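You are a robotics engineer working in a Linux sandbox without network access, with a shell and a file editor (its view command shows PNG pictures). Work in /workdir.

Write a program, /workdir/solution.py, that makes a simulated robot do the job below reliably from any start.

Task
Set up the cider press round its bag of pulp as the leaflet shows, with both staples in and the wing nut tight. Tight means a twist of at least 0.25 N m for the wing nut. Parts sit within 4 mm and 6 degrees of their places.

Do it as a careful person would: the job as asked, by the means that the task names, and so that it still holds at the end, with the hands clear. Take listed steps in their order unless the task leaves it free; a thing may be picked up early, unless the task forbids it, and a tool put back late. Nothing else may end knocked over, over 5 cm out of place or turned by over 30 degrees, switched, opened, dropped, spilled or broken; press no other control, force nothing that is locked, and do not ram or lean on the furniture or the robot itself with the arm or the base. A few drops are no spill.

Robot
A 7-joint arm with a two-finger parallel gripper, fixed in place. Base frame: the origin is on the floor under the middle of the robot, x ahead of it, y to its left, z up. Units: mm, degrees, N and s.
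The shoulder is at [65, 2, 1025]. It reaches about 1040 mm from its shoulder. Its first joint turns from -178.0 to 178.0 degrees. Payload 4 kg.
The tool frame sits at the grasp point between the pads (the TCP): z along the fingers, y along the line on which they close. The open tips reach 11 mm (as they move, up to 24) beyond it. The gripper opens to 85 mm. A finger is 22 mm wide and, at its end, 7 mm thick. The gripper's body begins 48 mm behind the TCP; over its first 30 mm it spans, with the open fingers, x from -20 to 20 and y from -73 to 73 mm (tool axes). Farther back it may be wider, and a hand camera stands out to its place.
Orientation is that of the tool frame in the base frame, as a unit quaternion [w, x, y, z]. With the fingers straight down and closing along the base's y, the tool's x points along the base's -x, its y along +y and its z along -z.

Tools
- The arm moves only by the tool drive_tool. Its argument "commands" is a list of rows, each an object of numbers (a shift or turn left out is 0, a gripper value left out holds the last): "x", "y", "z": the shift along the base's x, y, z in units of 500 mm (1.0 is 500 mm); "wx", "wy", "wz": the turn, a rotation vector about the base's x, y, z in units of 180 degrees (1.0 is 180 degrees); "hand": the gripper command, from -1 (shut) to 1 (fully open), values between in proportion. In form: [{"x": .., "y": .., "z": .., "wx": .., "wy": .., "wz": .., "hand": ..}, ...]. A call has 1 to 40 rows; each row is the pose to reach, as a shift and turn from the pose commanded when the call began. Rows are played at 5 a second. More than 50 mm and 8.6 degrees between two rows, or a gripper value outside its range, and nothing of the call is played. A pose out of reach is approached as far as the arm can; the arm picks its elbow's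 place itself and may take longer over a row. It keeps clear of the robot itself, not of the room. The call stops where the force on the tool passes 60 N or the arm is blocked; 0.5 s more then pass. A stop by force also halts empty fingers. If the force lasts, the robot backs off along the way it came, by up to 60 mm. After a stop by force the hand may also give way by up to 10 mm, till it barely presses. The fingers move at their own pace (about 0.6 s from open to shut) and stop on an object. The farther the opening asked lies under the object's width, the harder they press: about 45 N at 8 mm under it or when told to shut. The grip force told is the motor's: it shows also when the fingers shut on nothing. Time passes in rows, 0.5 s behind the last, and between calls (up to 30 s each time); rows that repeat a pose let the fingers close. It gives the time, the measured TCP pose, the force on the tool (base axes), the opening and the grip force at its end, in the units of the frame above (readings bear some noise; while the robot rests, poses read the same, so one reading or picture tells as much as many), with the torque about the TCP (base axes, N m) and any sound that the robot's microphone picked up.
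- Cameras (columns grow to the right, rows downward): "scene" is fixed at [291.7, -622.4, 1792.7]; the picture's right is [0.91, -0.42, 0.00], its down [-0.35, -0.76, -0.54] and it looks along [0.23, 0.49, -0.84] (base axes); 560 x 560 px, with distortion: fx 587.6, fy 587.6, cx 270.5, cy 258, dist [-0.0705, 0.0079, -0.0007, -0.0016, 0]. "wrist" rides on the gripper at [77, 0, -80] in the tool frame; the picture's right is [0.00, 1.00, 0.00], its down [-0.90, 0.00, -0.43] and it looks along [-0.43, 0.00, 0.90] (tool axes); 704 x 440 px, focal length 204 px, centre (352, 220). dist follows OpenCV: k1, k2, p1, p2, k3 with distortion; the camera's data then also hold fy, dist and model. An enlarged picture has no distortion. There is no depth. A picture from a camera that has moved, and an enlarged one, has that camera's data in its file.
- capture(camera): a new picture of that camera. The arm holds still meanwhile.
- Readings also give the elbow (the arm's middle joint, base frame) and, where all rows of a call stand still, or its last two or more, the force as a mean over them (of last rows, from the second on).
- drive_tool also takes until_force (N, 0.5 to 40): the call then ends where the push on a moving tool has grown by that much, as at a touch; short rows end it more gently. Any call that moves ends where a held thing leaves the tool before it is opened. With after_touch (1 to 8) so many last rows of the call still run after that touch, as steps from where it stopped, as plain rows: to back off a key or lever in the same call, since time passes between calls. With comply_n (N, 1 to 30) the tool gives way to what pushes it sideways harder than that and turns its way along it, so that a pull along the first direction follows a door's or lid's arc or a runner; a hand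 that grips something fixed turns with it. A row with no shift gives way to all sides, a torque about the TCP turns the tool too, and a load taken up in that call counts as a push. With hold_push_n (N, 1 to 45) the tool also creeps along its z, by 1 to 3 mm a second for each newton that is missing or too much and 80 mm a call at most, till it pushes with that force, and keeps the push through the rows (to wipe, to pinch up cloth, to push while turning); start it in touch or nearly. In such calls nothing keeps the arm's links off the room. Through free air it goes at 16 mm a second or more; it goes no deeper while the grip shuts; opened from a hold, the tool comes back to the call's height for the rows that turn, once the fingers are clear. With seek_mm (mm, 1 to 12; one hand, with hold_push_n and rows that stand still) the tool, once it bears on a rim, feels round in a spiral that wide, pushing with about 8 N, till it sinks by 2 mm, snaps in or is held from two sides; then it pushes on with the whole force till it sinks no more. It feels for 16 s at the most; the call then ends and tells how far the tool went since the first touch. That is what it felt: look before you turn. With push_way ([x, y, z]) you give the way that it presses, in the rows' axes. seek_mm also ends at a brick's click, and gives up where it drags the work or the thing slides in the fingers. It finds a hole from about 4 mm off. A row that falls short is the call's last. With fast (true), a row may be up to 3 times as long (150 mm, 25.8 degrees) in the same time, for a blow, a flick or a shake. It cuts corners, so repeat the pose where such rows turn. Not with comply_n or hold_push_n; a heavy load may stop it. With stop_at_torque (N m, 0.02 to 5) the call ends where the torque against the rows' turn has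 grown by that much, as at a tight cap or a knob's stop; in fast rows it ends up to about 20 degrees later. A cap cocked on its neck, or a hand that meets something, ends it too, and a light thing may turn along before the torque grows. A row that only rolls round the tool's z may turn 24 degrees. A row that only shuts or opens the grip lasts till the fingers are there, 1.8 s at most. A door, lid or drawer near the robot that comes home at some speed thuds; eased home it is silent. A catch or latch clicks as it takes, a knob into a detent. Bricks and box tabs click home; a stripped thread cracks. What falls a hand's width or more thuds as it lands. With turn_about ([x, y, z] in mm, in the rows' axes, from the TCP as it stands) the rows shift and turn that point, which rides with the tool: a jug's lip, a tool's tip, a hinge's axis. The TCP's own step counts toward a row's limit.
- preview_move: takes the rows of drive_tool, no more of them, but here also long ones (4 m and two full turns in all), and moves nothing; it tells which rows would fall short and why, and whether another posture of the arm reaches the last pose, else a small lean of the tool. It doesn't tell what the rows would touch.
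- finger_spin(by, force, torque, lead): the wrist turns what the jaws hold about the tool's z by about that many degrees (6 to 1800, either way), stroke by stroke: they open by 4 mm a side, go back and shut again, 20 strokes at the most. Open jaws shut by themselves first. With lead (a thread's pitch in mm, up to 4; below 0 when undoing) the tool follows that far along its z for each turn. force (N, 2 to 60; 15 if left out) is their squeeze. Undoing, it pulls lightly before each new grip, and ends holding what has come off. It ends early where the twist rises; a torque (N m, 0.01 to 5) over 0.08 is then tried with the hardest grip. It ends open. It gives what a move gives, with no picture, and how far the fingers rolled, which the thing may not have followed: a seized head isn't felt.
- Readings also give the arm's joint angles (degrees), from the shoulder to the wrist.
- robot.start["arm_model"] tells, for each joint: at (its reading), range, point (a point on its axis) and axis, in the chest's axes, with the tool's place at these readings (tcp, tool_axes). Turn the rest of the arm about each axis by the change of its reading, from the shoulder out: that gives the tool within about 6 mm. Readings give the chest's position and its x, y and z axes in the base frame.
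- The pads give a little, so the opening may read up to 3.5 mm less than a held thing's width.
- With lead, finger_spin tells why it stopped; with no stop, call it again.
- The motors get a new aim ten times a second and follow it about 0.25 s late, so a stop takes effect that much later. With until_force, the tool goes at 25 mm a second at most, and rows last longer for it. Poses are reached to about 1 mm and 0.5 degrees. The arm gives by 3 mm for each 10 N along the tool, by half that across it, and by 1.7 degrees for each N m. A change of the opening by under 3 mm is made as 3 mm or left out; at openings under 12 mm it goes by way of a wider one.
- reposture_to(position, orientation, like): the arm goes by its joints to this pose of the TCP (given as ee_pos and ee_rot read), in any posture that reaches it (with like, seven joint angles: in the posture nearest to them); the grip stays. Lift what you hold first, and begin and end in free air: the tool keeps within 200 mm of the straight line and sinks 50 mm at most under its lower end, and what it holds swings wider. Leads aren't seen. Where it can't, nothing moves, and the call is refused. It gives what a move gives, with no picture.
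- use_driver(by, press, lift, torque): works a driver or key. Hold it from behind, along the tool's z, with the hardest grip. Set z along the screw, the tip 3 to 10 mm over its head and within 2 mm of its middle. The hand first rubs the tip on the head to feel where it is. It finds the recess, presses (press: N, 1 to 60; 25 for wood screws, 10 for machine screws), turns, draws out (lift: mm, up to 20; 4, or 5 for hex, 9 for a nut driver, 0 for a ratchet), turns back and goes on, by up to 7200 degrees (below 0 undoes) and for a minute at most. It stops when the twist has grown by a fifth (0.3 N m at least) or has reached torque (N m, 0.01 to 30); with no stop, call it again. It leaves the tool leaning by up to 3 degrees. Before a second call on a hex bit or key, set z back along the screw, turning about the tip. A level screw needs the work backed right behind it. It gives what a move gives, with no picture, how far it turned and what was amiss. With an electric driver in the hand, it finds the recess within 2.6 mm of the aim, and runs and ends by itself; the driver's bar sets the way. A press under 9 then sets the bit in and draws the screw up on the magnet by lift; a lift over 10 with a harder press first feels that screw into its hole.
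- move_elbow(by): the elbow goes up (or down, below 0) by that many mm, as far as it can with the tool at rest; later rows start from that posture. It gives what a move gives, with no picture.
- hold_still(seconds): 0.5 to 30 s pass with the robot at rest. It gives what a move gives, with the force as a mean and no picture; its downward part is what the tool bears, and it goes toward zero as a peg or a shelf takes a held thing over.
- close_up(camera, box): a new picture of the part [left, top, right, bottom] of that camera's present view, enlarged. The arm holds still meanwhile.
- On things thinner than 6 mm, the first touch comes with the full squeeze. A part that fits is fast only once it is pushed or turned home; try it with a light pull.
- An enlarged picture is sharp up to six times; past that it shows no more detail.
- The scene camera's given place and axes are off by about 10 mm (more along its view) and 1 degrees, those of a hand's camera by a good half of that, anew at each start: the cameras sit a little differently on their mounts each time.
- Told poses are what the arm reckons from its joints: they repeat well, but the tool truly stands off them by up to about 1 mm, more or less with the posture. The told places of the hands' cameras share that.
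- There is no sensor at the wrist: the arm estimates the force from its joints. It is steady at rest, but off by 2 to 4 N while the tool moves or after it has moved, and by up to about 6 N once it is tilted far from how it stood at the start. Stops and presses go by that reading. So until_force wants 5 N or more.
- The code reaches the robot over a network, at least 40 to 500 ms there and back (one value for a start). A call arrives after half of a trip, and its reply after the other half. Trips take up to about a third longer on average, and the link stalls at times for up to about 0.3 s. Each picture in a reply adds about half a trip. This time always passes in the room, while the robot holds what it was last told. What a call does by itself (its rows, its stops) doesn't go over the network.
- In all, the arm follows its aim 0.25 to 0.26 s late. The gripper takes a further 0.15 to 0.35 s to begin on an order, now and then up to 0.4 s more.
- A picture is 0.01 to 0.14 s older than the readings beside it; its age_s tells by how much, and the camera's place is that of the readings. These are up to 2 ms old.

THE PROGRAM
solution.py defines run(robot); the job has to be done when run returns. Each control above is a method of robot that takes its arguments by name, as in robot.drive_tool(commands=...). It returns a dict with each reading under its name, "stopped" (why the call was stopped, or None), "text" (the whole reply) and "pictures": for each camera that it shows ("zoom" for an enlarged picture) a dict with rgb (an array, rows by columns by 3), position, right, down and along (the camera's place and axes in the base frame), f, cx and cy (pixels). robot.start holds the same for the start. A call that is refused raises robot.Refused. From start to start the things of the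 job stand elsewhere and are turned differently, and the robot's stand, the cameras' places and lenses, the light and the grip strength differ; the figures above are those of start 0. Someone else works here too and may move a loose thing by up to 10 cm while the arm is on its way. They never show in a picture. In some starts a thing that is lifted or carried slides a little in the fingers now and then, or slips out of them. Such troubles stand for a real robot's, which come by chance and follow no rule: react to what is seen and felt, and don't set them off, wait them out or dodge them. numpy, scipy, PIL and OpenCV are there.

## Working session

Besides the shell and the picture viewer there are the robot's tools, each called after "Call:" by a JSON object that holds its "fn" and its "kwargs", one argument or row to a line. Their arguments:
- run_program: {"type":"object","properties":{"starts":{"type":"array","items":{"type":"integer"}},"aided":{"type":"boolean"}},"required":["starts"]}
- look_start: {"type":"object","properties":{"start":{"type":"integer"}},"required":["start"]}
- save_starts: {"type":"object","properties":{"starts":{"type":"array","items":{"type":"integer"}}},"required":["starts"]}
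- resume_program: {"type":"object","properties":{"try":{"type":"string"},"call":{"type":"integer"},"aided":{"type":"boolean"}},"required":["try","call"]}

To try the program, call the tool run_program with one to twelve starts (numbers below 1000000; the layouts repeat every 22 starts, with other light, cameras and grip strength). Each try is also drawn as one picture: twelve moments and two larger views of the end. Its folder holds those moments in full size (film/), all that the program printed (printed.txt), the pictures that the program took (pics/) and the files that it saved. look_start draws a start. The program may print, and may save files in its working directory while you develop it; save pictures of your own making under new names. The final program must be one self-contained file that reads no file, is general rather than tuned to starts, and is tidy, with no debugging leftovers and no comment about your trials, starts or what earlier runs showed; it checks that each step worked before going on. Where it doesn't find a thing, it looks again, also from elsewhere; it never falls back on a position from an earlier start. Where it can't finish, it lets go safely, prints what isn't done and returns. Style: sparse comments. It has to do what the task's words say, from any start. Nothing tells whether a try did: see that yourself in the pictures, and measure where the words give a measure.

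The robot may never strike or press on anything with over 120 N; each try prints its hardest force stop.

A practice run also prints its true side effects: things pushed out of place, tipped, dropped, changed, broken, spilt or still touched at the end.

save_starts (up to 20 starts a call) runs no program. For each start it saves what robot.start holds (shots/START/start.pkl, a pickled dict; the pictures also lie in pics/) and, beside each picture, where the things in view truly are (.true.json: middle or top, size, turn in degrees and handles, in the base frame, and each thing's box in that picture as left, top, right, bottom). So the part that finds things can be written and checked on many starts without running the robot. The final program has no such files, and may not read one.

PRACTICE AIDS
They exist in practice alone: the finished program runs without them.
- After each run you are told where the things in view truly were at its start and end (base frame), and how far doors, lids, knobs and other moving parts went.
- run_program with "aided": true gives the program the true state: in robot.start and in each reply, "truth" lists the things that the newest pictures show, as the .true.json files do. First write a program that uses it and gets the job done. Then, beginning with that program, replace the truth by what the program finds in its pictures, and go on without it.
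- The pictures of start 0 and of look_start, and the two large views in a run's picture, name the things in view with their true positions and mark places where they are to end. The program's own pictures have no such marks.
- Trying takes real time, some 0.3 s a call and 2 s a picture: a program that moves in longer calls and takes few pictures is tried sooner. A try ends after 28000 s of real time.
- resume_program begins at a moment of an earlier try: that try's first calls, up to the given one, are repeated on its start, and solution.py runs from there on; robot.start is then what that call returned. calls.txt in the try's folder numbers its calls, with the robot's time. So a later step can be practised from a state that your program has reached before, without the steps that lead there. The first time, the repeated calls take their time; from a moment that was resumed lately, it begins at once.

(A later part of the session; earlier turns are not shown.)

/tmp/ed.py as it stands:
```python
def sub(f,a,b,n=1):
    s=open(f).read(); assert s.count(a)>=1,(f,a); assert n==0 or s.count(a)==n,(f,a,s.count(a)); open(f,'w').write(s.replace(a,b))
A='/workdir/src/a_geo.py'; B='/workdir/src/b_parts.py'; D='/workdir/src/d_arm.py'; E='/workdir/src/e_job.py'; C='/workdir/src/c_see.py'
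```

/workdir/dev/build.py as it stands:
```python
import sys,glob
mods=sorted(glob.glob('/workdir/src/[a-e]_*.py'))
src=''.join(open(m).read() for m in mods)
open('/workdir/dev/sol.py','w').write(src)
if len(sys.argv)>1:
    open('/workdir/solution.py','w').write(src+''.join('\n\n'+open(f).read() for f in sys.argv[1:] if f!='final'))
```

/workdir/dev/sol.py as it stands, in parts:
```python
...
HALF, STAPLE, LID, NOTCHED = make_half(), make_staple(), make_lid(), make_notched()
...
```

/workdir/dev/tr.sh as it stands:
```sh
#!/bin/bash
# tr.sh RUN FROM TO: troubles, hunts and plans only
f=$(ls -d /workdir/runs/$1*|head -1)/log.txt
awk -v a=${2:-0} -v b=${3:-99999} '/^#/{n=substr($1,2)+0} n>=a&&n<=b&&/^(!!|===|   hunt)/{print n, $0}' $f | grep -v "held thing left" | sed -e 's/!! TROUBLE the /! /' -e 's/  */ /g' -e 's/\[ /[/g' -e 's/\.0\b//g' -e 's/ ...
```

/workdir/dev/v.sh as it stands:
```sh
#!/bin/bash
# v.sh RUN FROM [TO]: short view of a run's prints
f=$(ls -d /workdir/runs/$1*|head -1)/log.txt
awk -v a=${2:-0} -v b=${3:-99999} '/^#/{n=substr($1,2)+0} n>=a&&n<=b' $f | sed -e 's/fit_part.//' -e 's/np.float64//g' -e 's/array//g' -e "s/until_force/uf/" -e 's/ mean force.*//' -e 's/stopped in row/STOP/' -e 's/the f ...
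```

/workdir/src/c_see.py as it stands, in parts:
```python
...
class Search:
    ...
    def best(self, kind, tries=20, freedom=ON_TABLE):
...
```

Call:
{"fn": "run_program", "kwargs": {
  "starts": [1,10,13,18]
}}

```text
start 1: the program ran to its end; ended at 2250 s after 743 calls; force stops 0; side effects: none; picture: runs/040_start1/film.png
truly, at the start (base frame, mm): basket half middle [627.0, -72.0, 791.0], turned 83.0 degrees; locking staple middle [397.0, -130.0, 772.0], turned -90.0 degrees; half lid middle [413.0, -253.0, 757.0], turned 170.0 degrees; notched block middle [528.0, 492.0, 753.0], turned -14.0 degrees; plain block middle [628.0, 320.0, 752.0], turned 155.0 degrees; basket half middle [582.0, 192.0, 791.0], turned 66.0 degrees; locking staple middle [397.0, 230.0, 772.0], turned -90.0 degrees; half lid middle [671.0, -410.0, 757.0], turned 0.0 degrees; notched block middle [343.0, 170.0, 753.0], turned 92.0 degrees; plain block middle [581.0, 410.0, 752.0], turned -158.0 degrees; pressure plate middle [728.0, -225.0, 751.0], turned 143.0 degrees; wing nut middle [465.0, -429.0, 758.0], turned -163.0 degrees
truly, at the end (base frame, mm): basket half middle [516.0, 10.0, 823.0], turned -90.0 degrees; locking staple middle [425.0, 50.0, 870.0], turned 91.0 degrees; half lid middle [516.0, 11.0, 879.0], turned -90.0 degrees; notched block middle [543.0, 50.0, 891.0], turned -90.0 degrees; plain block middle [515.0, 25.0, 910.0], turned 180.0 degrees; basket half middle [515.0, 91.0, 823.0], turned 90.0 degrees; locking staple middle [606.0, 51.0, 870.0], turned -89.0 degrees; half lid middle [514.0, 89.0, 879.0], turned 90.0 degrees; notched block middle [488.0, 50.0, 891.0], turned 90.0 degrees; plain block middle [515.0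, 74.0, 910.0], turned -180.0 degrees; pressure plate middle [516.0, 50.0, 933.0], turned 37.0 degrees; wing nut middle [515.0, 50.0, 962.0], turned -35.0 degrees
#68 staple left the fingers; #189 arm fell short of its goal; #307 half lid left the fingers; #328 half lid left the fingers; #366 notched block left the fingers; #404 notched block left the fingers; #535 plain block left the fingers; #591 wing nut left the fingers [9 troubles]

start 10: the program ran to its end; ended at 1642 s after 452 calls; force stops 0; side effects: none; picture: runs/040_start10/film.png
truly, at the start (base frame, mm): basket half middle [741.0, -390.0, 791.0], turned -30.0 degrees; locking staple middle [397.0, -180.0, 772.0], turned -90.0 degrees; half lid middle [656.0, -173.0, 757.0], turned -131.0 degrees; notched block middle [402.0, 295.0, 753.0], turned -96.0 degrees; plain block middle [488.0, 239.0, 752.0], turned -1.0 degrees; basket half middle [528.0, 146.0, 791.0], turned -105.0 degrees; locking staple middle [397.0, 180.0, 772.0], turned -90.0 degrees; half lid middle [448.0, -459.0, 757.0], turned 114.0 degrees; notched block middle [484.0, 370.0, 753.0], turned -79.0 degrees; plain block middle [737.0, 318.0, 752.0], turned -145.0 degrees; pressure plate middle [713.0, -8.0, 751.0], turned -112.0 degrees; wing nut middle [564.0, -389.0, 758.0], turned 85.0 degrees
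truly, at the end (base frame, mm): basket half middle [515.0, -41.0, 823.0], turned -90.0 degrees; locking staple middle [397.0, -180.0, 772.0], turned -90.0 degrees; half lid middle [656.0, -173.0, 757.0], turned -131.0 degrees; notched block middle [402.0, 295.0, 753.0], turned -96.0 degrees; plain block middle [488.0, 239.0, 752.0], turned -1.0 degrees; basket half middle [516.0, 40.0, 823.0], turned 90.0 degrees; half lid middle [448.0, -459.0, 757.0], turned 114.0 degrees; notched block middle [484.0, 370.0, 753.0], turned -79.0 degrees; plain block middle [737.0, 318.0, 752.0], turned -145.0 degrees; pressure plate middle [713.0, -8.0, 751.0], turned -112.0 degrees; wing nut middle [564.0, -389.0, 758.0], turned 85.0 degrees
#85 staple left the fingers; #198 arm fell short of its goal; #244 arm fell short of its goal; #254 arm fell short of its goal; #273 arm fell short of its goal; #450 staple is lost; #452 Stopped: the staple is lost. Not fitted: staple, [7 troubles]

start 13: the program ran to its end; ended at 1452 s after 513 calls; force stops 0; side effects: none; picture: runs/040_start13/film.png
truly, at the start (base frame, mm): basket half middle [707.0, -194.0, 791.0], turned -72.0 degrees; locking staple middle [497.0, -230.0, 772.0], turned -90.0 degrees; half lid middle [547.0, -342.0, 757.0], turned -77.0 degrees; notched block middle [532.0, 245.0, 753.0], turned 129.0 degrees; plain block middle [642.0, 280.0, 752.0], turned -95.0 degrees; basket half middle [705.0, 62.0, 791.0], turned 59.0 degrees; locking staple middle [497.0, 130.0, 772.0], turned -90.0 degrees; half lid middle [566.0, -499.0, 757.0], turned 167.0 degrees; notched block middle [538.0, 374.0, 753.0], turned -7.0 degrees; plain block middle [719.0, 214.0, 752.0], turned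 -46.0 degrees; pressure plate middle [743.0, -337.0, 751.0], turned -121.0 degrees; wing nut middle [798.0, -519.0, 758.0], turned 146.0 degrees
truly, at the end (base frame, mm): basket half middle [615.0, -91.0, 823.0], turned -90.0 degrees; locking staple middle [526.0, -50.0, 870.0], turned -90.0 degrees; half lid middle [616.0, -11.0, 879.0], turned 90.0 degrees; notched block middle [644.0, -50.0, 891.0], turned 90.0 degrees; plain block middle [615.0, -75.0, 910.0], turned 180.0 degrees; basket half middle [615.0, -10.0, 823.0], turned 90.0 degrees; locking staple middle [706.0, -51.0, 870.0], turned 90.0 degrees; half lid middle [616.0, -89.0, 879.0], turned -90.0 degrees; notched block middle [588.0, -50.0, 891.0], turned -90.0 degrees; plain block middle [616.0, -26.0, 910.0], turned 0.0 degrees; pressure plate middle [616.0, -50.0, 933.0], turned 118.0 degrees; wing nut middle [615.0, -50.0, 962.0], turned 140.0 degrees; leaflet middle [933.0, 147.0, 873.0], turned -92.0 degrees
#50 basket half is not in its place; #75 basket half left the fingers; #170 half lid left the fingers; #209 half lid left the fingers; #276 fingers met something by the plain block; #330 plain block left the fingers; #368 pressure plate left the fingers; #407 wing nut left the fingers [8 troubles]

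start 18: the program ran to its end; ended at 1449 s after 533 calls; force stops 0; side effects: none; picture: runs/040_start18/film.png
truly, at the start (base frame, mm): basket half middle [715.0, -150.0, 791.0], turned 90.0 degrees; locking staple middle [447.0, -180.0, 772.0], turned -90.0 degrees; half lid middle [481.0, -264.0, 757.0], turned -72.0 degrees; notched block middle [449.0, 444.0, 753.0], turned 177.0 degrees; plain block middle [625.0, 408.0, 752.0], turned 160.0 degrees; basket half middle [650.0, 156.0, 791.0], turned 75.0 degrees; locking staple middle [447.0, 180.0, 772.0], turned -90.0 degrees; half lid middle [657.0, -444.0, 757.0], turned -98.0 degrees; notched block middle [501.0, 243.0, 753.0], turned -87.0 degrees; plain block middle [742.0, 276.0, 752.0], turned 170.0 degrees; pressure plate middle [527.0, -397.0, 751.0], turned -157.0 degrees; wing nut middle [727.0, 60.0, 758.0], turned -177.0 degrees
truly, at the end (base frame, mm): basket half middle [565.0, -41.0, 823.0], turned -90.0 degrees; locking staple middle [476.0, 0.0, 870.0], turned 89.0 degrees; half lid middle [565.0, -39.0, 879.0], turned -90.0 degrees; notched block middle [539.0, -1.0, 891.0], turned 90.0 degrees; plain block middle [567.0, 23.0, 910.0], turned 180.0 degrees; basket half middle [566.0, 40.0, 823.0], turned 90.0 degrees; locking staple middle [655.0, 0.0, 870.0], turned -91.0 degrees; half lid middle [566.0, 38.0, 879.0], turned 89.0 degrees; notched block middle [594.0, 0.0, 891.0], turned -90.0 degrees; plain block middle [565.0, -25.0, 910.0], turned -180.0 degrees; pressure plate middle [565.0, 0.0, 933.0], turned 111.0 degrees; wing nut middle [565.0, 0.0, 973.0], turned 89.0 degrees
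#68 staple left the fingers; #109 staple left the fingers; #130 staple is not where it was; #154 fingers did not close on the staple; #176 fingers did not close on the staple; #310 notched block left the fingers; #454 plain block left the fingers; #533 !! CRASH 9, in advance
    return self.find_lost()
           ~~~~~~~~~~~~~~^^
  File "solution.py", line 1408, in find_lost
    best = max(best, self.hunt(kind, spot, likely), key=lambda b: b[0])
                     ~~~~~~~~~^^^^^^^^^^^^^^^^^^^^
  File "solution.py", line 1365, in hunt
    fresh = len(tried) < 4 and all(norm(thing.middle - other) > 10 for other in tried)
                               ~~~^^^^^^^^^^^^^^^^^^^^^^^^^^^^^^^^^^^^^^^^^^^^^^^^^^^^
  File "solution.py", line 1365, in <genexpr>
    fresh = len(tried) < 4 and all(norm(thing.middle - other) > 10 for other in tried)
                                        ^^^^^^^^^^^^
AttributeError: 'NoneType' object has no attribute  [9 troubles]
```

```bash
cd /workdir; dev/v.sh 040_start18 505 540; sed -n '/^class Hunt/,/^def \|^# ---/p' src/c_see.py
```

```text
#505 t1388 work/advance/take/grasp/ease n15 {'uf': 10} p[726.6 58.4 769.2] F[0.8 -1. 0.5] M[0.11, -0.09, -0.08] gap 50.0 gf 0.0 q[8 65 10 49 -10 67 2] 
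#506 pic180 work/advance/take/grasp
 fit wing nut 0.91 moved [0.4 0.2 -0. ] [-0. 0. -0.1] at [728. 60. 757.8] yaw 2.9 tilt 0.0
#507 t1390 work/advance/take/grasp/ease n2 {'uf': 10} p[727.8 59.9 771.1] F[0.2 -0.9 1. ] M[0.05, -0.18, -0.21] gap 50.0 gf 0.2 q[8 65 10 48 -10 68 2] 
#508 t1391 work/advance/take/grasp n4 p[727.8 59.4 770.8] F[1.7 -0.5 1.9] M[0.01, 0.17, -0.03] gap 31.8 gf 43.6 q[8 65 9 48 -10 67 3] 
#509 t1393 work/advance/take/go/go n7 p[727.5 59.7 820.6] F[-0.2 0. -1.4] M[0.0, -0.15, -0.28] gap 31.8 gf 43.9 q[8 62 10 46 -9 73 2] 
#510 t1397 e/set_in_place/fit_nut/bring/carry/go/go n16 p[566.2 -1. 1012.8] F[0.1 -0.5 -1.2] M[0.09, -0.28, 0.01] gap 31.8 gf 43.7 q[8 28 13 75 -6 77 5] 
#511 pic181 /set_in_place/fit_nut/bring/inspect_hold
 fit wing nut 0.88 moved [-0.4 -0.3 0.3] [0.2 -0.5 0.1] at [565.6 -0.4 999.5] yaw -0.4 tilt 0.6
 fit wing nut 0.88 moved [-0.3 -0.3 0.1] [0.2 -0.4 0.1] at [565.7 -0.4 999.7] yaw -0.4 tilt 0.5
#512 t1400 /advance/set_in_place/fit_nut/bring/ease n7 {'uf': 8} p[566. -0.3 1003.4] F[0.5 -0.7 0.1] M[-0.03, -0.09, 0.18] gap 31.8 gf 44.1 q[7 28 12 77 -6 75 6] 
#513 pic182 /set_in_place/fit_nut/bring/inspect_hold
 fit wing nut 0.89 moved [-0.1 -0. 0.1] [0. -0.1 0. ] at [565.6 0.7 990. ] yaw 0.1 tilt 0.1
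 fit wing nut 0.89 moved [-0.1 -0. 0.1] [0. -0.1 0. ] at [565.6 0.7 990. ] yaw 0.1 tilt 0.1
 drift [-0.4 0.3 -0.4]
#514 t1403 work/advance/set_in_place/fit_nut/ease n18 {'uf': 6} p[565.9 -0.6 986.6] F[-0.8 -1.4 1. ] M[0.11, -0.32, 0.22] gap 31.8 gf 43.7 q[7 29 12 79 -6 72 6] STOP 13: touch
#515 t1407 /advance/set_in_place/fit_nut/screw_down n17 {'hold_push_n': 6, 'stop_at_torque': 0.3} p[564.9 -1.7 986.2] F[-5.4 -1.6 4.2] M[0.1, -0.24, -0.06] gap 31.8 gf 43.9 q[20 31 33 79 -17 74 -76] 
#516 t1409 t_in_place/fit_nut/screw_down/regrip_nut n4 p[564.9 -1.7 986.2] F[-0.1 0. 0.1] M[0.11, -0.18, -0.12] gap 50.0 gf 0.1 q[20 31 33 80 -16 74 -76] 
#517 t1411 n_place/fit_nut/screw_down/regrip_nut/go n4 p[566.3 -0.7 1027. ] F[-1.2 -0.1 0.1] M[0.14, -0.47, -0.05] gap 45.8 gf 0.1 q[20 30 33 74 -16 81 -77] 
!! INJECT wing nut at [567. 0. 1027.]
!! TROUBLE the arm was stopped on its way (the held thing left the tool)
#518 t1413 work/back_off/release n4 p[566.5 -0.4 1026. ] F[-0.9 -0.7 0.8] M[0.22, -0.42, -0.01] gap 39.2 gf 0.1 q[20 30 33 74 -16 80 -77] 
#519 t1414 work/back_off/release/go/go n7 p[566.3 -0.7 1051.2] F[0.8 -1. -1.8] M[0.13, -0.16, -0.15] gap 39.2 gf 0.1 q[19 29 34 70 -15 85 -78] 
#520 t1416 work/back_off/release/go/go n5 p[565.8 -0.3 1111.2] F[-0.6 -1.3 -0.7] M[0.17, -0.17, -0.17] gap 39.2 gf 0.0 q[18 29 34 60 -15 95 -79] 
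#521 t1420 t/hunt/look_round/look_down/travel/go/go n17 p[495.4 -0.9 1111.6] F[0.2 -0.9 -0.4] M[0.32, -0.21, -0.02] gap 39.2 gf 0.1 q[12 12 16 81 -4 81 4] 
#522 pic183 ance/find_lost/hunt/look_round/look_down
#523 t1424 t/hunt/look_round/look_down/travel/go/go n14 p[514.7 -139.1 1084.2] F[1.7 -1.1 0.5] M[0.04, 0.21, 0.05] gap 39.2 gf 0.0 q[-23 24 11 72 -24 90 95] 
#524 pic184 ance/find_lost/hunt/look_round/look_down
#525 t1429 t/hunt/look_round/look_down/travel/go/go n22 p[514.1 137.3 1083.7] F[-0.7 -0.4 1. ] M[0.01, -0.54, 0.11] gap 39.2 gf 0.0 q[52 26 37 73 6 85 -79] 
#526 pic185 ance/find_lost/hunt/look_round/look_down
 fit wing nut 0.55 moved [-0.1 0.1 4.1] [-0.1 0. -6.9] at [565.9 0.2 972.9] yaw 23.1 tilt 0.2
 fit wing nut 0.63 moved [-0.1 0.1 4. ] [0.1 0.3 15.9] at [565.9 0.2 972.8] yaw 75.9 tilt 0.3
 fit wing nut 0.93 moved [-0.2 0.1 4.2] [-0.1 0.3 -0.6] at [565.8 0.2 973. ] yaw 89.4 tilt 0.4
 fit wing nut 0.60 moved [-0.1 0.1 4. ] [0. 0.1 -14. ] at [565.9 0.2 972.9] yaw 106.0 tilt 0.2
 fit wing nut 0.55 moved [-0.1 0.1 4. ] [0. 0.2 8.8] at [565.9 0.2 972.9] yaw 158.8 tilt 0.2
 fit wing nut 0.56 moved [-0. 0.1 4. ] [0.1 -0.1 2.7] at [566. 0.2 972.8] yaw -177.3 tilt 0.0
 search wing nut 0.00 None
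 hunt wing nut 0.88 [566. 0. 973.] lie 0; 0.45 [566. 0. 973.] lie 0; 0.44 [566. 0. 973.] lie 0 6s TRUE []
#527 t1437 amine/look_round/look_down/travel/unwind n0 {'by': 250} p[514.2 137.3 1083.5] F[0. -0.5 1. ] M[0.05, -0.24, 0.0] gap 39.2 gf 0.0 q[44 25 22 73 12 86 -84] out of reach, approached as far as the arm ca
#528 t1441 xamine/look_round/look_down/travel/go/go n14 p[483.1 -1. 1285.2] F[-1.2 -1. 0.3] M[0.12, -0.31, -0.29] gap 39.2 gf 0.0 q[8 17 15 42 -5 116 4] 
#529 pic186 d_lost/hunt/examine/look_round/look_down
#530 t1444 xamine/look_round/look_down/travel/go/go n14 p[433.9 -114.3 1256.4] F[0.5 -2. 0.2] M[0.32, 0.04, 0.06] gap 39.2 gf 0.0 q[-27 16 9 53 -24 117 86] 
#531 pic187 d_lost/hunt/examine/look_round/look_down
#532 t1449 xamine/look_round/look_down/travel/go/go n22 p[435.5 113. 1255.9] F[-0.8 -0.5 0.1] M[-0.05, -0.49, 0.03] gap 39.2 gf 0.1 q[41 16 14 53 18 114 -80] 
#533 pic188 d_lost/hunt/examine/look_round/look_down
 fit wing nut 0.94 moved [-0.2 -0.1 0.9] [-0.2 0.4 -0. ] at [565.6 0.1 973.8] yaw 89.4 tilt 0.8
 fit wing nut 0.00 moved [0. 0. 0.] [-0. -0. 0.] at [565.6 0.1 757.8] yaw 89.4 tilt 0.0
!! CRASH 9, in advance
 return self.find_lost()
 ~~~~~~~~~~~~~~^^
 File "solution.py", line 1408, in find_lost
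 best = max(best, self.hunt(kind, spot, likely), key=lambda b: b[0])
 ~~~~~~~~~^^^^^^^^^^^^^^^^^^^^
 File "solution.py", line 1365, in hunt
 fresh = len(tried) < 4 and all(norm(thing.middle - other) > 10 for other in tried)
 ~~~^^^^^^^^^^^^^^^^^^^^^^^^^^^^^^^^^^^^^^^^^^^^^^^^^^^^
 File "solution.py", line 1365, in <genexpr>
 fresh = len(tried) < 4 and all(norm(thing.middle - other) > 10 for other in tried)
 ^^^^^^^^^^^^
AttributeError: 'NoneType' object has no attribute 'middle'

mount [-2.2 0.3 -0.5] [-0.2 -0.1 -0.1] press (([565.8, -0.2, 739.8]), (-0.00017075552703267878)) cpu 378
class Hunt:
    """Finds a part that fell near a point of the table, however it lies and on whatever is there,
    by the edges that nothing known accounts for."""
    CELL, PAD, WAYS = 3.0, 45, 8

    def __init__(self, kind, views, centre, known, reach):
        self.kind, self.views, self.centre, self.known, self.reach = kind, views, centre, known, round(reach / self.CELL)
        self.masks = [self.unexplained(view) for view in views]
        self.proofs = [self.strange_edges(view, masks) for view, masks in zip(views, self.masks)]
        size = 2 * (self.reach + self.PAD) + 1
        points = np.vstack([apply(t.T, t.kind.shape.skin) for t in known]) - centre
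        cells = np.clip((points[:, :2] / self.CELL).round().astype(int) + size // 2, 0, size - 1)
        heights = np.zeros((size, size), np.float32)
        np.maximum.at(heights, tuple(cells.T), points[:, 2])
        self.heights = cv2.erode(cv2.dilate(heights, np.ones((2, 2))), np.ones((3, 3)))

    def way_of(self, match):
        return np.round(match.slant / np.pi * self.WAYS).astype(int) % self.WAYS

    def unexplained(self, view):
        """For each direction, a mask of where no known thing has an edge that runs that way."""
        def square(width):
            return np.ones([round(width * scale) | 1] * 2)

        scale = view.f / norm(self.centre - view.eye)
        free = view.open_area([t for t in self.known if t.kind in (LEAFLET, STAPLE)])
        if self.kind is STAPLE:
            floor = cv2.erode(view.open_area(self.known) & (view.colours['steel'] < 0.8), square(14))
            free = cv2.erode(free, square(4)) & (cv2.dilate(floor, square(28)) == 0)
        free = np.array([free] * self.WAYS)
        for thing in self.known:
            m = Match(thing.kind.shape, thing.T, view, 1, [t for t in self.known if t is not thing])
            for uv, way in zip(view.project(m.points).round().astype(int).tolist(), self.way_of(m) if m.count else ()):
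                for near in (way - 1, way, way + 1):
                    cv2.circle(free[near % self.WAYS], uv, round(2 * scale + 0.5), 0, -1)
        return free

    def strange_edges(self, view, masks):
        """For each direction, a picture of how well an unexplained edge runs that way; one under the other."""
        scale, layers = view.f / norm(self.centre - view.eye), []
        dx, dy = (cv2.Sobel(view.tone, -1, *order) / 4 for order in ((1, 0), (0, 1)))
        for angle, mask in zip(np.arange(self.WAYS) * np.pi / self.WAYS, masks):
            c, s = np.float32([np.cos(angle), np.sin(angle)])
            proof = mask * ramp(norm(c * dx + s * dy, axis=2) - 1.5 * norm(c * dy - s * dx, axis=2), 0.02, 0.12)
            proof = cv2.GaussianBlur(cv2.dilate(proof, np.ones([round(2.5 * scale) | 1] * 2)), (0, 0), scale)
            layers.append(proof - 0.7 * cv2.GaussianBlur(proof, (0, 0), 10 * scale))
        return np.vstack(layers)

    def guess(self, T):
        """The best spot for a part turned like this, on what lies below or under the tray: its score and pose."""
        under = apply(T, self.kind.shape.skin)
        under = spread(under[under[:, 2] < 30], 40)
        n = 2 * self.reach + 1
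        cells = (under[:, :2] / self.CELL).round().astype(int) + self.PAD
        z = np.max([self.heights[i:i + n, j:j + n] - up for (i, j), up in zip(cells, under[:, 2])], axis=0, initial=0)
        spots = np.c_[self.CELL * (np.indices((n, n)).reshape(2, -1).T - self.reach), z.ravel()]
        beneath = spots[(spots[:, 2] > 0) & (spots[:, 2] < 48)] * [1, 1, 0]
        spots = np.vstack([spots, beneath] if self.kind is STAPLE else [spots]) + self.centre
        score = np.zeros(len(spots))
        for view, proof in zip(self.views, self.proofs):
            m = Match(self.kind.shape, shifted(T, self.centre), view, 1)
            if m.count:
                some = np.linspace(0, m.count - 1, 70).astype(int)
                a, b = (np.float32(p @ view.T[:3, :3]) for p in (spots - view.eye, m.points[some] - self.centre))
                zoom = np.float32(view.f) / np.maximum(a[:, None, 2] + b[:, 2], 1)
                u, v = (np.clip((a[:, None, k] + b[:, k]) * zoom + np.float32(view.centre[k]), 0, int(view.size[k]) - 1)
                        for k in (0, 1))
                score += cv2.remap(proof, u, v + np.float32(self.way_of(m)[some] * view.size[1]), cv2.INTER_NEAREST).mean(1)
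        return score.max(), shifted(T, spots[score.argmax()])

    def strange_share(self, T):
        """The share of the part's edges that are seen and unexplained; hidden and explained ones count half against it."""
        met, count = 0, 10
        for view, masks in zip(self.views, self.masks):
            count += Match(self.kind.shape, T, view, 1).count / 2
            if (m := Match(self.kind.shape, T, view, 1, self.known)).count:
                u, v = view.project(m.points).round().astype(int).T
                strange = masks[self.way_of(m), v, u] > 0
                met, count = met + (strange & m.met).sum(), count + strange.sum() / 2
        return met / count

    def rate(self, thing):
        """Scores a pose by edges, by colour, and by whether the thing rests on something there."""
        share = self.strange_share(thing.T) if self.kind is STAPLE else agreement(thing, self.views, self.known)
        gap = min(gap_between(thing.kind.shape.skin, thing.T, self.known), thing.kind.bottom(thing.T) - self.centre[2])
        return share * np.sqrt(colour_share(thing, self.views, self.known)) * ramp(abs(gap), 9, 4)

    def settle(self, thing):
        for spans in ((5, 5, 0, 0, 0, 6), (0, 0, 14, 20, 20, 0), (3, 3, 0, 0, 0, 3)):
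            fit(thing, self.views, self.known, (spans, ASKEW[1]))
        return self.rate(thing)

    def candidates(self, tilts):
        """Scores and fits of the part, from guesses for each way it can lie, at each of these tilts."""
        kind, found = self.kind, []
        for k, rest in enumerate(kind.rests):
            guesses, kept = [], []
            for tilt in tilts:
                leant = kind.grounded(turned(rest, tilt, np.zeros(3)), 0)
                span = 360 if any(tilt) or k and kind.period else max(kind.period, 1)
                yaws = np.arange(0, span, min(10, 300 / kind.shape.radius))
                guesses += [self.guess(pose(yaw=yaw) @ leant) for yaw in yaws]
            for _, T in sorted(guesses, key=lambda g: -g[0]):
                if len(kept) < 4 + len(tilts) and all(norm(rotvec(T @ inv(o))) > 12 or norm((T - o)[:3, 3]) > 20
                                                      for o in kept):
                    kept.append(T)
            found += [(self.settle(thing), thing) for thing in (Thing(kind, T) for T in kept)]
        return found

    def ranked(self, found):
        """Adds level and, unless one convinces, leaning candidates to those found so far; the best come first."""
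        for tilts in ([(0, 0, 0)], [(25, 0, 0), (-25, 0, 0), (0, 25, 0), (0, -25, 0)]):
            found = sorted(found + self.candidates(tilts), key=lambda f: -f[0])
            if found[0][0] > 0.58:
                break
        return found


def gap_between(points, T, things, limit=30.0):
```

```bash
cd /workdir; dev/v.sh 040_start10 78 90; dev/tr.sh 040_start10 85 460 | head -60
```

```text
#78 pic28 work/advance/take/grasp
 fit staple holder 0.89 moved [-0.5 -0.8 -0. ] [-0. -0. -0.1] at [397.9 179.1 756. ] yaw 89.8 tilt 0.1
#79 t199 work/advance/take/grasp/go/go n2 p[397. 191.3 873.9] F[-0.6 1.1 0.4] M[-0.12, -0.2, 0.31] gap 26.4 gf 0.0 q[2 36 -48 107 37 60 22] 
#80 t203 work/advance/take/grasp/ease n15 {'uf': 10} p[396.9 181.5 804.5] F[-0.6 1.6 0.3] M[-0.16, -0.07, 0.3] gap 26.4 gf 0.1 q[6 42 -42 112 44 50 16] 
#81 pic29 work/advance/take/grasp
 fit staple holder 0.89 moved [-0.6 -0.1 0. ] [-0. 0. 0.] at [397.3 179. 756. ] yaw 89.9 tilt 0.1
#82 t206 work/advance/take/grasp n4 p[397.1 181.5 804.7] F[0.4 1.7 0.7] M[-0.18, 0.14, 0.23] gap 8.0 gf 41.7 q[6 42 -42 112 44 50 15] 
#83 t208 work/advance/take/go/go n7 p[397.7 181.5 854.7] F[0.4 1. -1. ] M[-0.09, 0.09, 0.13] gap 8.0 gf 41.9 q[2 37 -46 109 38 57 21] 
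#84 t209 /advance/set_in_place/bring/carry/unwind n0 {'by': 250} p[397.7 181.3 854.9] F[0.2 1.7 -1.1] M[-0.25, -0.05, 0.14] gap 8.0 gf 41.7 q[19 30 -20 110 22 49 37] out of reach, approached as far as the arm c
#85 t214 k/advance/set_in_place/bring/carry/go/go n18 p[425.9 63.9 953.7] F[-0.3 0.8 -0.6] M[-0.12, 0.02, 0.2] gap 22.0 gf 0.0 q[12 16 5 107 -4 60 -30] heard: thud, thud
!! INJECT staple at [427. 64. 953.]
!! TROUBLE the arm was stopped on its way (the held thing left the tool)
!! TROUBLE the staple left the fingers
#86 t216 work/back_off n4 p[426. 64.2 953.5] F[0. 0.9 -0.5] M[-0.15, 0.07, 0.19] gap 26.0 gf 0.1 q[12 16 5 107 -4 60 -30] 
#87 t219 work/back_off n9 p[428.6 61.1 1023.4] F[0.1 -0.2 -1.9] M[0.1, -0.16, 0.2] gap 26.0 gf 0.0 q[11 12 5 98 -4 72 -30] 
#88 t221 t/hunt/look_round/look_down/travel/go/go n10 p[362.3 53.4 1111.7] F[1.5 0.7 -0.8] M[0.0, 0.28, 0.14] gap 26.0 gf 0.0 q[12 -5 2 99 0 80 0] 
#89 pic30 ance/find_lost/hunt/look_round/look_down
#90 t225 t/hunt/look_round/look_down/travel/go/go n14 p[406.2 -80.2 1083.7] F[0.1 1.3 -0.1] M[-0.18, 0.2, 0.16] gap 26.0 gf 0.3 q[-20 11 11 91 -20 88 104] 
85 !! INJECT staple at [427 64 953]
85 ! staple left the fingers
93 hunt staple 0.31 [413 176 763] lie 3; 0.25 [483 -56 863] lie 2; 0.21 [434 6 875] lie 1 7s TRUE []
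93 hunt staple 0.21 [478 -54 876] lie 0; 0.20 [477 -52 878] lie 0; 0.18 [563 40 872] lie 2 19s TRUE []
124 hunt staple 0.18 [414 186 762] lie 2; 0.14 [401 167 776] lie 1; 0.05 [414 169 748] lie 2 4s TRUE []
124 hunt staple 0.25 [415 178 782] lie 3; 0.24 [416 175 768] lie 0; 0.21 [415 176 766] lie 0 10s TRUE []
137 hunt staple 0.16 [579 20 880] lie 0; 0.16 [577 41 869] lie 1; 0.15 [578 24 882] lie 3 7s TRUE []
137 hunt staple 0.24 [562 -45 871] lie 0; 0.20 [479 -63 879] lie 0; 0.18 [550 -54 868] lie 2 18s TRUE []
161 hunt staple 0.26 [564 -43 884] lie 3; 0.25 [535 -63 878] lie 0; 0.25 [576 -25 891] lie 3 6s TRUE []
161 hunt staple 0.27 [553 -53 879] lie 3; 0.26 [565 -42 865] lie 2; 0.26 [546 -56 867] lie 2 12s TRUE []
167 hunt staple 0.31 [420 -175 775] lie 3; 0.25 [584 -7 897] lie 0; 0.24 [417 -165 767] lie 0 7s TRUE []
167 hunt staple 0.29 [420 -179 776] lie 3; 0.29 [420 -178 776] lie 3; 0.29 [421 -179 769] lie 0 20s TRUE []
183 hunt staple 0.16 [412 -181 766] lie 2; 0.09 [412 -178 762] lie 2; 0.09 [415 -191 763] lie 0 5s TRUE []
183 hunt staple 0.15 [412 -186 764] lie 0; 0.15 [412 -186 764] lie 0; 0.12 [418 -170 755] lie 2 10s TRUE []
198 ! arm fell short of its goal
198 hunt staple 0.27 [577 23 863] lie 0; 0.25 [573 -33 855] lie 0; 0.24 [568 -36 862] lie 2 6s TRUE []
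198 hunt staple 0.33 [568 40 865] lie 2; 0.28 [575 -29 885] lie 3; 0.28 [567 40 873] lie 2 11s TRUE []
206 hunt staple 0.34 [426 302 762] lie 0; 0.28 [425 300 768] lie 2; 0.19 [430 312 778] lie 3 5s TRUE []
206 hunt staple 0.29 [427 296 781] lie 2; 0.26 [421 311 769] lie 3; 0.25 [426 289 780] lie 0 17s TRUE []
214 hunt staple 0.30 [420 308 756] lie 2; 0.25 [424 319 755] lie 2; 0.24 [422 321 756] lie 2 4s TRUE []
214 hunt staple 0.29 [420 293 766] lie 2; 0.28 [418 297 758] lie 2; 0.28 [420 301 762] lie 2 10s TRUE []
222 hunt staple 0.34 [422 322 754] lie 2; 0.28 [420 299 765] lie 2; 0.16 [420 310 766] lie 2 4s TRUE []
222 hunt staple 0.34 [421 315 763] lie 3; 0.30 [422 309 773] lie 3; 0.30 [422 309 773] lie 3 11s TRUE []
230 hunt staple 0.32 [420 310 757] lie 2; 0.25 [419 308 753] lie 2; 0.24 [418 277 766] lie 2 4s TRUE []
230 hunt staple 0.32 [421 313 766] lie 3; 0.30 [421 308 764] lie 3; 0.30 [421 317 759] lie 2 10s TRUE []
236 hunt staple 0.32 [450 26 880] lie 2; 0.26 [294 -126 762] lie 3; 0.25 [446 -33 871] lie 1 6s TRUE []
236 hunt staple 0.32 [431 -19 890] lie 2; 0.27 [458 28 891] lie 3; 0.25 [459 28 878] lie 2 17s TRUE []
244 ! arm fell short of its goal
244 hunt staple 0.29 [457 21 894] lie 3; 0.27 [458 25 889] lie 2; 0.27 [457 22 894] lie 3 5s TRUE []
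244 hunt staple 0.30 [443 5 866] lie 0; 0.28 [457 25 871] lie 2; 0.28 [441 -6 883] lie 2 11s TRUE []
254 ! arm fell short of its goal
254 hunt staple 0.34 [440 -15 871] lie 0; 0.31 [443 10 888] lie 0; 0.28 [458 -26 871] lie 2 5s TRUE []
254 hunt staple 0.28 [440 -7 888] lie 3; 0.27 [456 -27 870] lie 2; 0.27 [441 1 885] lie 3 11s TRUE []
273 ! arm fell short of its goal
273 hunt staple 0.33 [458 26 871] lie 2; 0.25 [457 21 864] lie 2; 0.24 [460 28 859] lie 0 5s TRUE []
273 hunt staple 0.32 [456 19 866] lie 0; 0.32 [455 16 888] lie 3; 0.30 [456 17 879] lie 3 11s TRUE []
281 hunt staple 0.21 [448 107 795] lie 1; 0.19 [457 113 793] lie 3; 0.18 [457 106 776] lie 1 5s TRUE []
281 hunt staple 0.32 [445 91 759] lie 2; 0.26 [465 95 797] lie 0; 0.26 [465 95 797] lie 0 16s TRUE []
293 hunt staple 0.24 [465 51 875] lie 1; 0.21 [484 61 899] lie 3; 0.21 [474 67 889] lie 0 6s TRUE []
293 hunt staple 0.31 [456 45 887] lie 3; 0.28 [471 56 892] lie 3; 0.27 [467 56 892] lie 3 11s TRUE []
302 hunt staple 0.27 [498 74 877] lie 1; 0.26 [506 65 868] lie 2; 0.22 [493 62 877] lie 3 6s TRUE []
302 hunt staple 0.25 [468 44 873] lie 3; 0.24 [507 65 868] lie 2; 0.24 [483 63 863] lie 2 12s TRUE []
310 hunt staple 0.31 [417 286 757] lie 2; 0.22 [421 302 775] lie 3; 0.18 [420 310 761] lie 2 4s TRUE []
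310 hunt staple 0.28 [421 311 766] lie 3; 0.25 [417 290 753] lie 2; 0.24 [417 275 764] lie 3 10s TRUE []
318 hunt staple 0.32 [422 308 751] lie 2; 0.29 [416 271 772] lie 3; 0.26 [419 306 758] lie 2 4s TRUE []
318 hunt staple 0.27 [420 311 758] lie 2; 0.21 [417 284 762] lie 3; 0.17 [418 287 760] lie 0 10s TRUE []
324 hunt staple 0.25 [613 -58 781] lie 0; 0.23 [642 -117 765] lie 0; 0.20 [653 -123 763] lie 3 5s TRUE []
324 hunt staple 0.24 [653 -120 766] lie 3; 0.22 [581 -69 809] lie 0; 0.22 [650 -124 764] lie 0 15s TRUE []
332 hunt staple 0.28 [596 -27 891] lie 2; 0.25 [580 -53 871] lie 2; 0.25 [599 -27 875] lie 1 6s TRUE []
332 hunt staple 0.34 [581 -25 898] lie 0; 0.30 [589 -7 901] lie 3; 0.30 [595 -21 907] lie 0 13s TRUE []
340 hunt staple 0.20 [656 -126 763] lie 3; 0.14 [623 -111 762] lie 0; 0.09 [657 -116 755] lie 1 5s TRUE []
340 hunt staple 0.22 [656 -127 764] lie 3; 0.15 [648 -123 770] lie 0; 0.15 [648 -123 770] lie 0 11s TRUE []
348 hunt staple 0.24 [649 -125 749] lie 2; 0.16 [641 -114 758] lie 3; 0.15 [641 -115 760] lie 3 5s TRUE []
348 hunt staple 0.23 [647 -123 751] lie 2; 0.12 [594 -72 802] lie 0; 0.09 [604 -81 812] lie 0 11s TRUE []
356 hunt staple 0.22 [482 -418 769] lie 0; 0.14 [455 -426 759] lie 2; 0.13 [501 -434 761] lie 3 5s TRUE []
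356 hunt staple 0.23 [500 -429 761] lie 2; 0.22 [418 -194 778] lie 0; 0.18 [451 -423 773] lie 3 16s TRUE []
364 hunt staple 0.23 [458 -425 765] lie 0; 0.18 [465 -424 760] lie 0; 0.18 [461 -424 772] lie 3 4s TRUE []
364 hunt staple 0.33 [489 -428 753] lie 2; 0.31 [487 -427 754] lie 2; 0.30 [500 -433 759] lie 2 10s TRUE []
373 hunt staple 0.08 [416 -191 763] lie 0; 0.08 [408 -180 770] lie 0; 0.07 [409 -192 767] lie 2 4s TRUE []
373 hunt staple 0.05 [408 -183 762] lie 0; 0.04 [412 -191 758] lie 3; 0.03 [423 -165 747] lie 1 10s TRUE []
```

View /workdir/runs/040_start10/film.png

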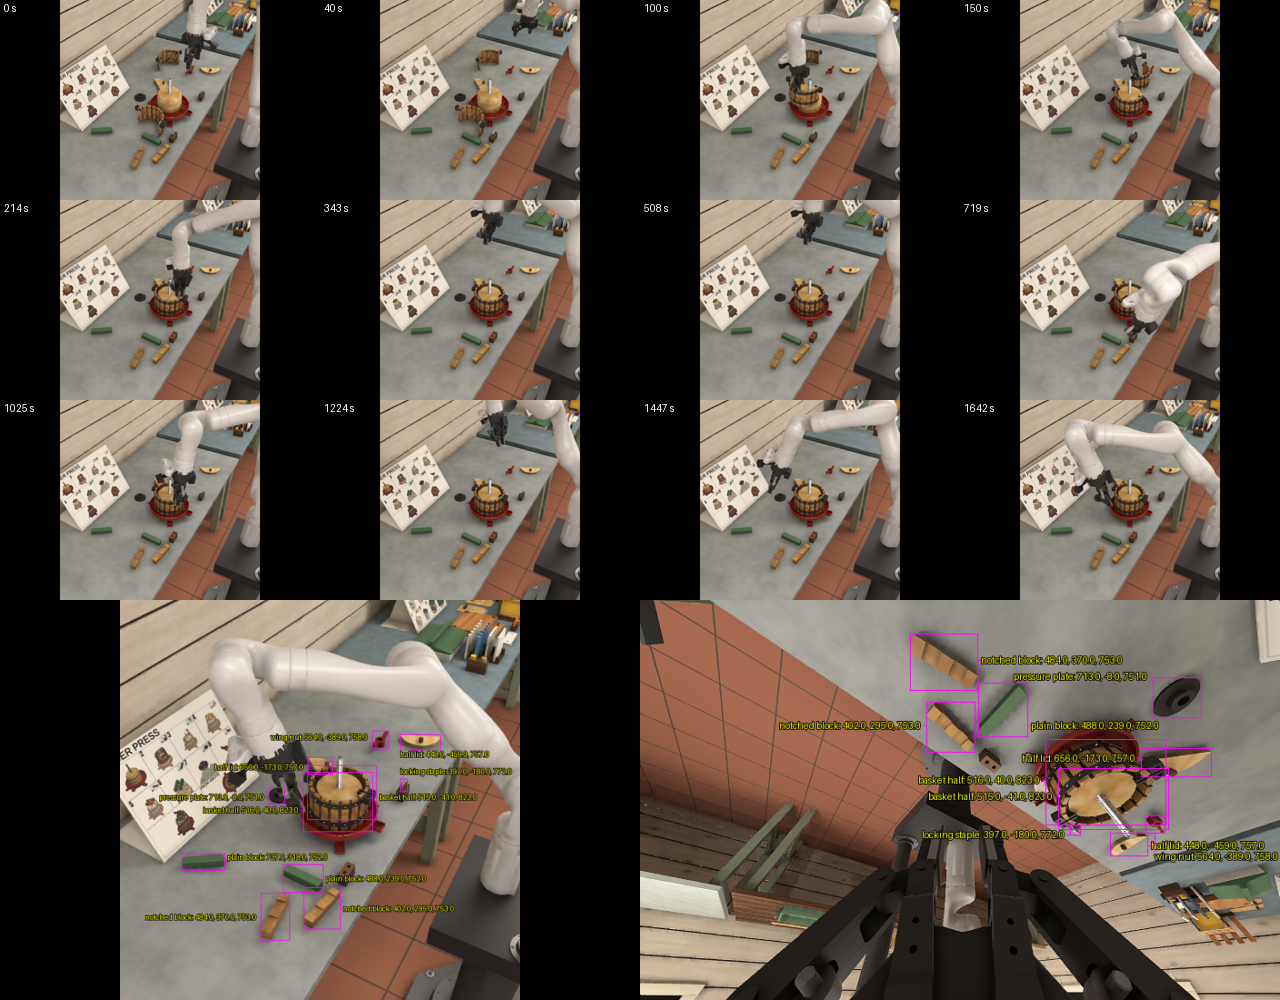

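```bash
cd /workdir; cat > /tmp/e2.py <<'EOF'
exec(open('/tmp/ed.py').read())
sub(E,"""            fresh = len(tried) < 4 and all(norm(thing.middle - other) > 10 for other in tried)
            if fresh and best[0] < 0.6 and score > (0.22 if kind is STAPLE else 0.3):
""","""            if score < (0.22 if kind is STAPLE else 0.3) or best[0] > 0.6 or len(tried) == 4:
                break
            if all(norm(thing.middle - other) > 10 for other in tried):
""")
EOF
python3 /tmp/e2.py; grep -n "def hunt" -A22 src/e_job.py; sed -n '/^class Search/,/^class Hunt/p' src/c_see.py; cd dev; python3 build.py hook.py inject.py
```

```text
293:    def hunt(self, kind, point, likely):
294-        """What looks most like the lost part near this point: its score from close by, the part and the views."""
295-        views, tried = list(self.look_round(point, (160, 190))), []
296-        patch, limits = pose(*point[:2], self.table), (-170, 170, -170, 170)
297-        self.take_stock(views, patch, limits)
298-        things = [Thing(kind, T) for T in likely if norm((T[:3, 3] - point)[:2]) < 220]
299-        found = [(confirm(t, views, self.others(), ON_SPINDLE if kind is NUT else ON_PRESS), t) for t in things]
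300-        if kind is not STAPLE:
301-            found.append(Search(views, patch, limits, self.others()).best(kind))
302-        best = 0, None
303-        for score, thing in Hunt(kind, views, patch[:3, 3], self.others(), 126).ranked(found):
304-            if score < (0.22 if kind is STAPLE else 0.3) or best[0] > 0.6 or len(tried) == 4:
305-                break
306-            if all(norm(thing.middle - other) > 10 for other in tried):
307-                tried.append(thing.middle)
308-                best = max(best, self.examine(thing, thing in things), key=lambda b: b[0])
309-        return *best, views
310-
311-    def examine(self, guess, seated):
312-        """Looks closely at where a part seems to lie: the score, and the part as it does lie."""
313-        kind, others = guess.kind, self.others()
314-        close = list(self.look_round(guess.middle, [kind.shape.radius + 30] * 2, guess.middle[2]))
315-        if kind is STAPLE:
class Search:
    """Finds things on a level patch (its frame and x, y limits) by colour, then by their edges."""
    CELL, PAD = 3.0, 95

    def __init__(self, views, patch, limits, known):
        self.views, self.patch, self.known = views, patch, list(known)
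        margin = self.CELL * self.PAD
        self.xs, self.ys = (np.arange(a - margin, b + margin, self.CELL) for a, b in (limits[:2], limits[2:]))
        self.cover([])

    def cover(self, things):
        self.known += things
        self.open, self.layers = [v.open_area(self.known).astype(np.float32) for v in self.views], {}

    def layer(self, colour, height):
        """How well the views agree that this colour is at each cell of this level."""
        if (colour, height) not in self.layers:
            cells = apply(self.patch, np.stack(np.meshgrid(self.xs, self.ys, [height], indexing='ij'), -1)[:, :, 0])
            seen, value = [], []
            for view, area in zip(self.views, self.open):
                uv = view.project(cells).astype(np.float32)
                seen.append(cv2.remap(area, uv, None, cv2.INTER_NEAREST))
                value.append(cv2.remap(view.colours[colour], uv, None, cv2.INTER_LINEAR))
            seen, value = np.array(seen), np.array(value)
            mean = (seen * value).sum(0) / np.maximum(seen.sum(0), 1)
            least = (value + 1 - seen).min(0)
            layer = np.where(seen.any(0), (mean + np.minimum(least, mean)) / 2, 0.25)
            self.layers[colour, height] = cv2.GaussianBlur(layer, (0, 0), 0.8)
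        return self.layers[colour, height]

    def guesses(self, kind, count):
        skin = kind.shape.skin
        low, high = skin.min(0) - 12, skin.max(0) + 12
        grid = np.mgrid[low[0]:high[0]:2, low[1]:high[1]:2].reshape(2, -1).T
        away, nearest = cKDTree(skin[:, :2]).query(grid, 12)
        ring = np.c_[grid, skin[nearest, 2].mean(1)][abs(away[:, 0] - 6) < 1]
        ring = spread(ring[ring[:, 2] < 80], 32)
        groups = [(colour, spots, 0.3 if k else 1.0) for k, (colour, spots) in enumerate(kind.spots.items())]
        total = sum(weight for _, _, weight in groups)
        groups.append((groups[0][0], ring, -0.6))
        period, step = max(kind.period, 1), min(10, 450 / kind.shape.radius)
        yaws = np.arange(-50, 50, step) if kind is LEAFLET else np.arange(0, period, step)
        nx, ny = len(self.xs) - 2 * self.PAD, len(self.ys) - 2 * self.PAD
        scores = np.zeros((len(yaws), nx, ny), np.float32)
        for score, yaw in zip(scores, yaws):
            for colour, spots, weight in groups:
                for x, y, z in apply(pose(yaw=yaw), spots):
                    i, j = self.PAD + round(x / self.CELL), self.PAD + round(y / self.CELL)
                    score += weight / total / len(spots) * self.layer(colour, 6 * round(z / 6))[i:i + nx, j:j + ny]
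        for _ in range(count):
            k, i, j = np.unravel_index(scores.argmax(), scores.shape)
            if scores[k, i, j] < 0.2:
                return
            yield self.patch @ pose(self.xs[self.PAD + i], self.ys[self.PAD + j], 0, yaws[k])
            near = abs(wrap(yaws - yaws[k], period)) < 3.1 * step
            scores[near, max(i - 4, 0):i + 5, max(j - 4, 0):j + 5] = 0

    def best(self, kind, tries=20, freedom=ON_TABLE):
        best = 0.0, None
        for k, T in enumerate(self.guesses(kind, tries)):
            thing = Thing(kind, T)
            score = fit(thing, self.views, self.known, freedom) * np.sqrt(colour_share(thing, self.views, self.known))
            if score > best[0] and gap_between(kind.shape.skin, thing.T, self.known) > -4:
                best = score, thing
            if best[0] > (0.66 if k < 4 else FOUND + 0.1):
                break
        return best


class Hunt:
```

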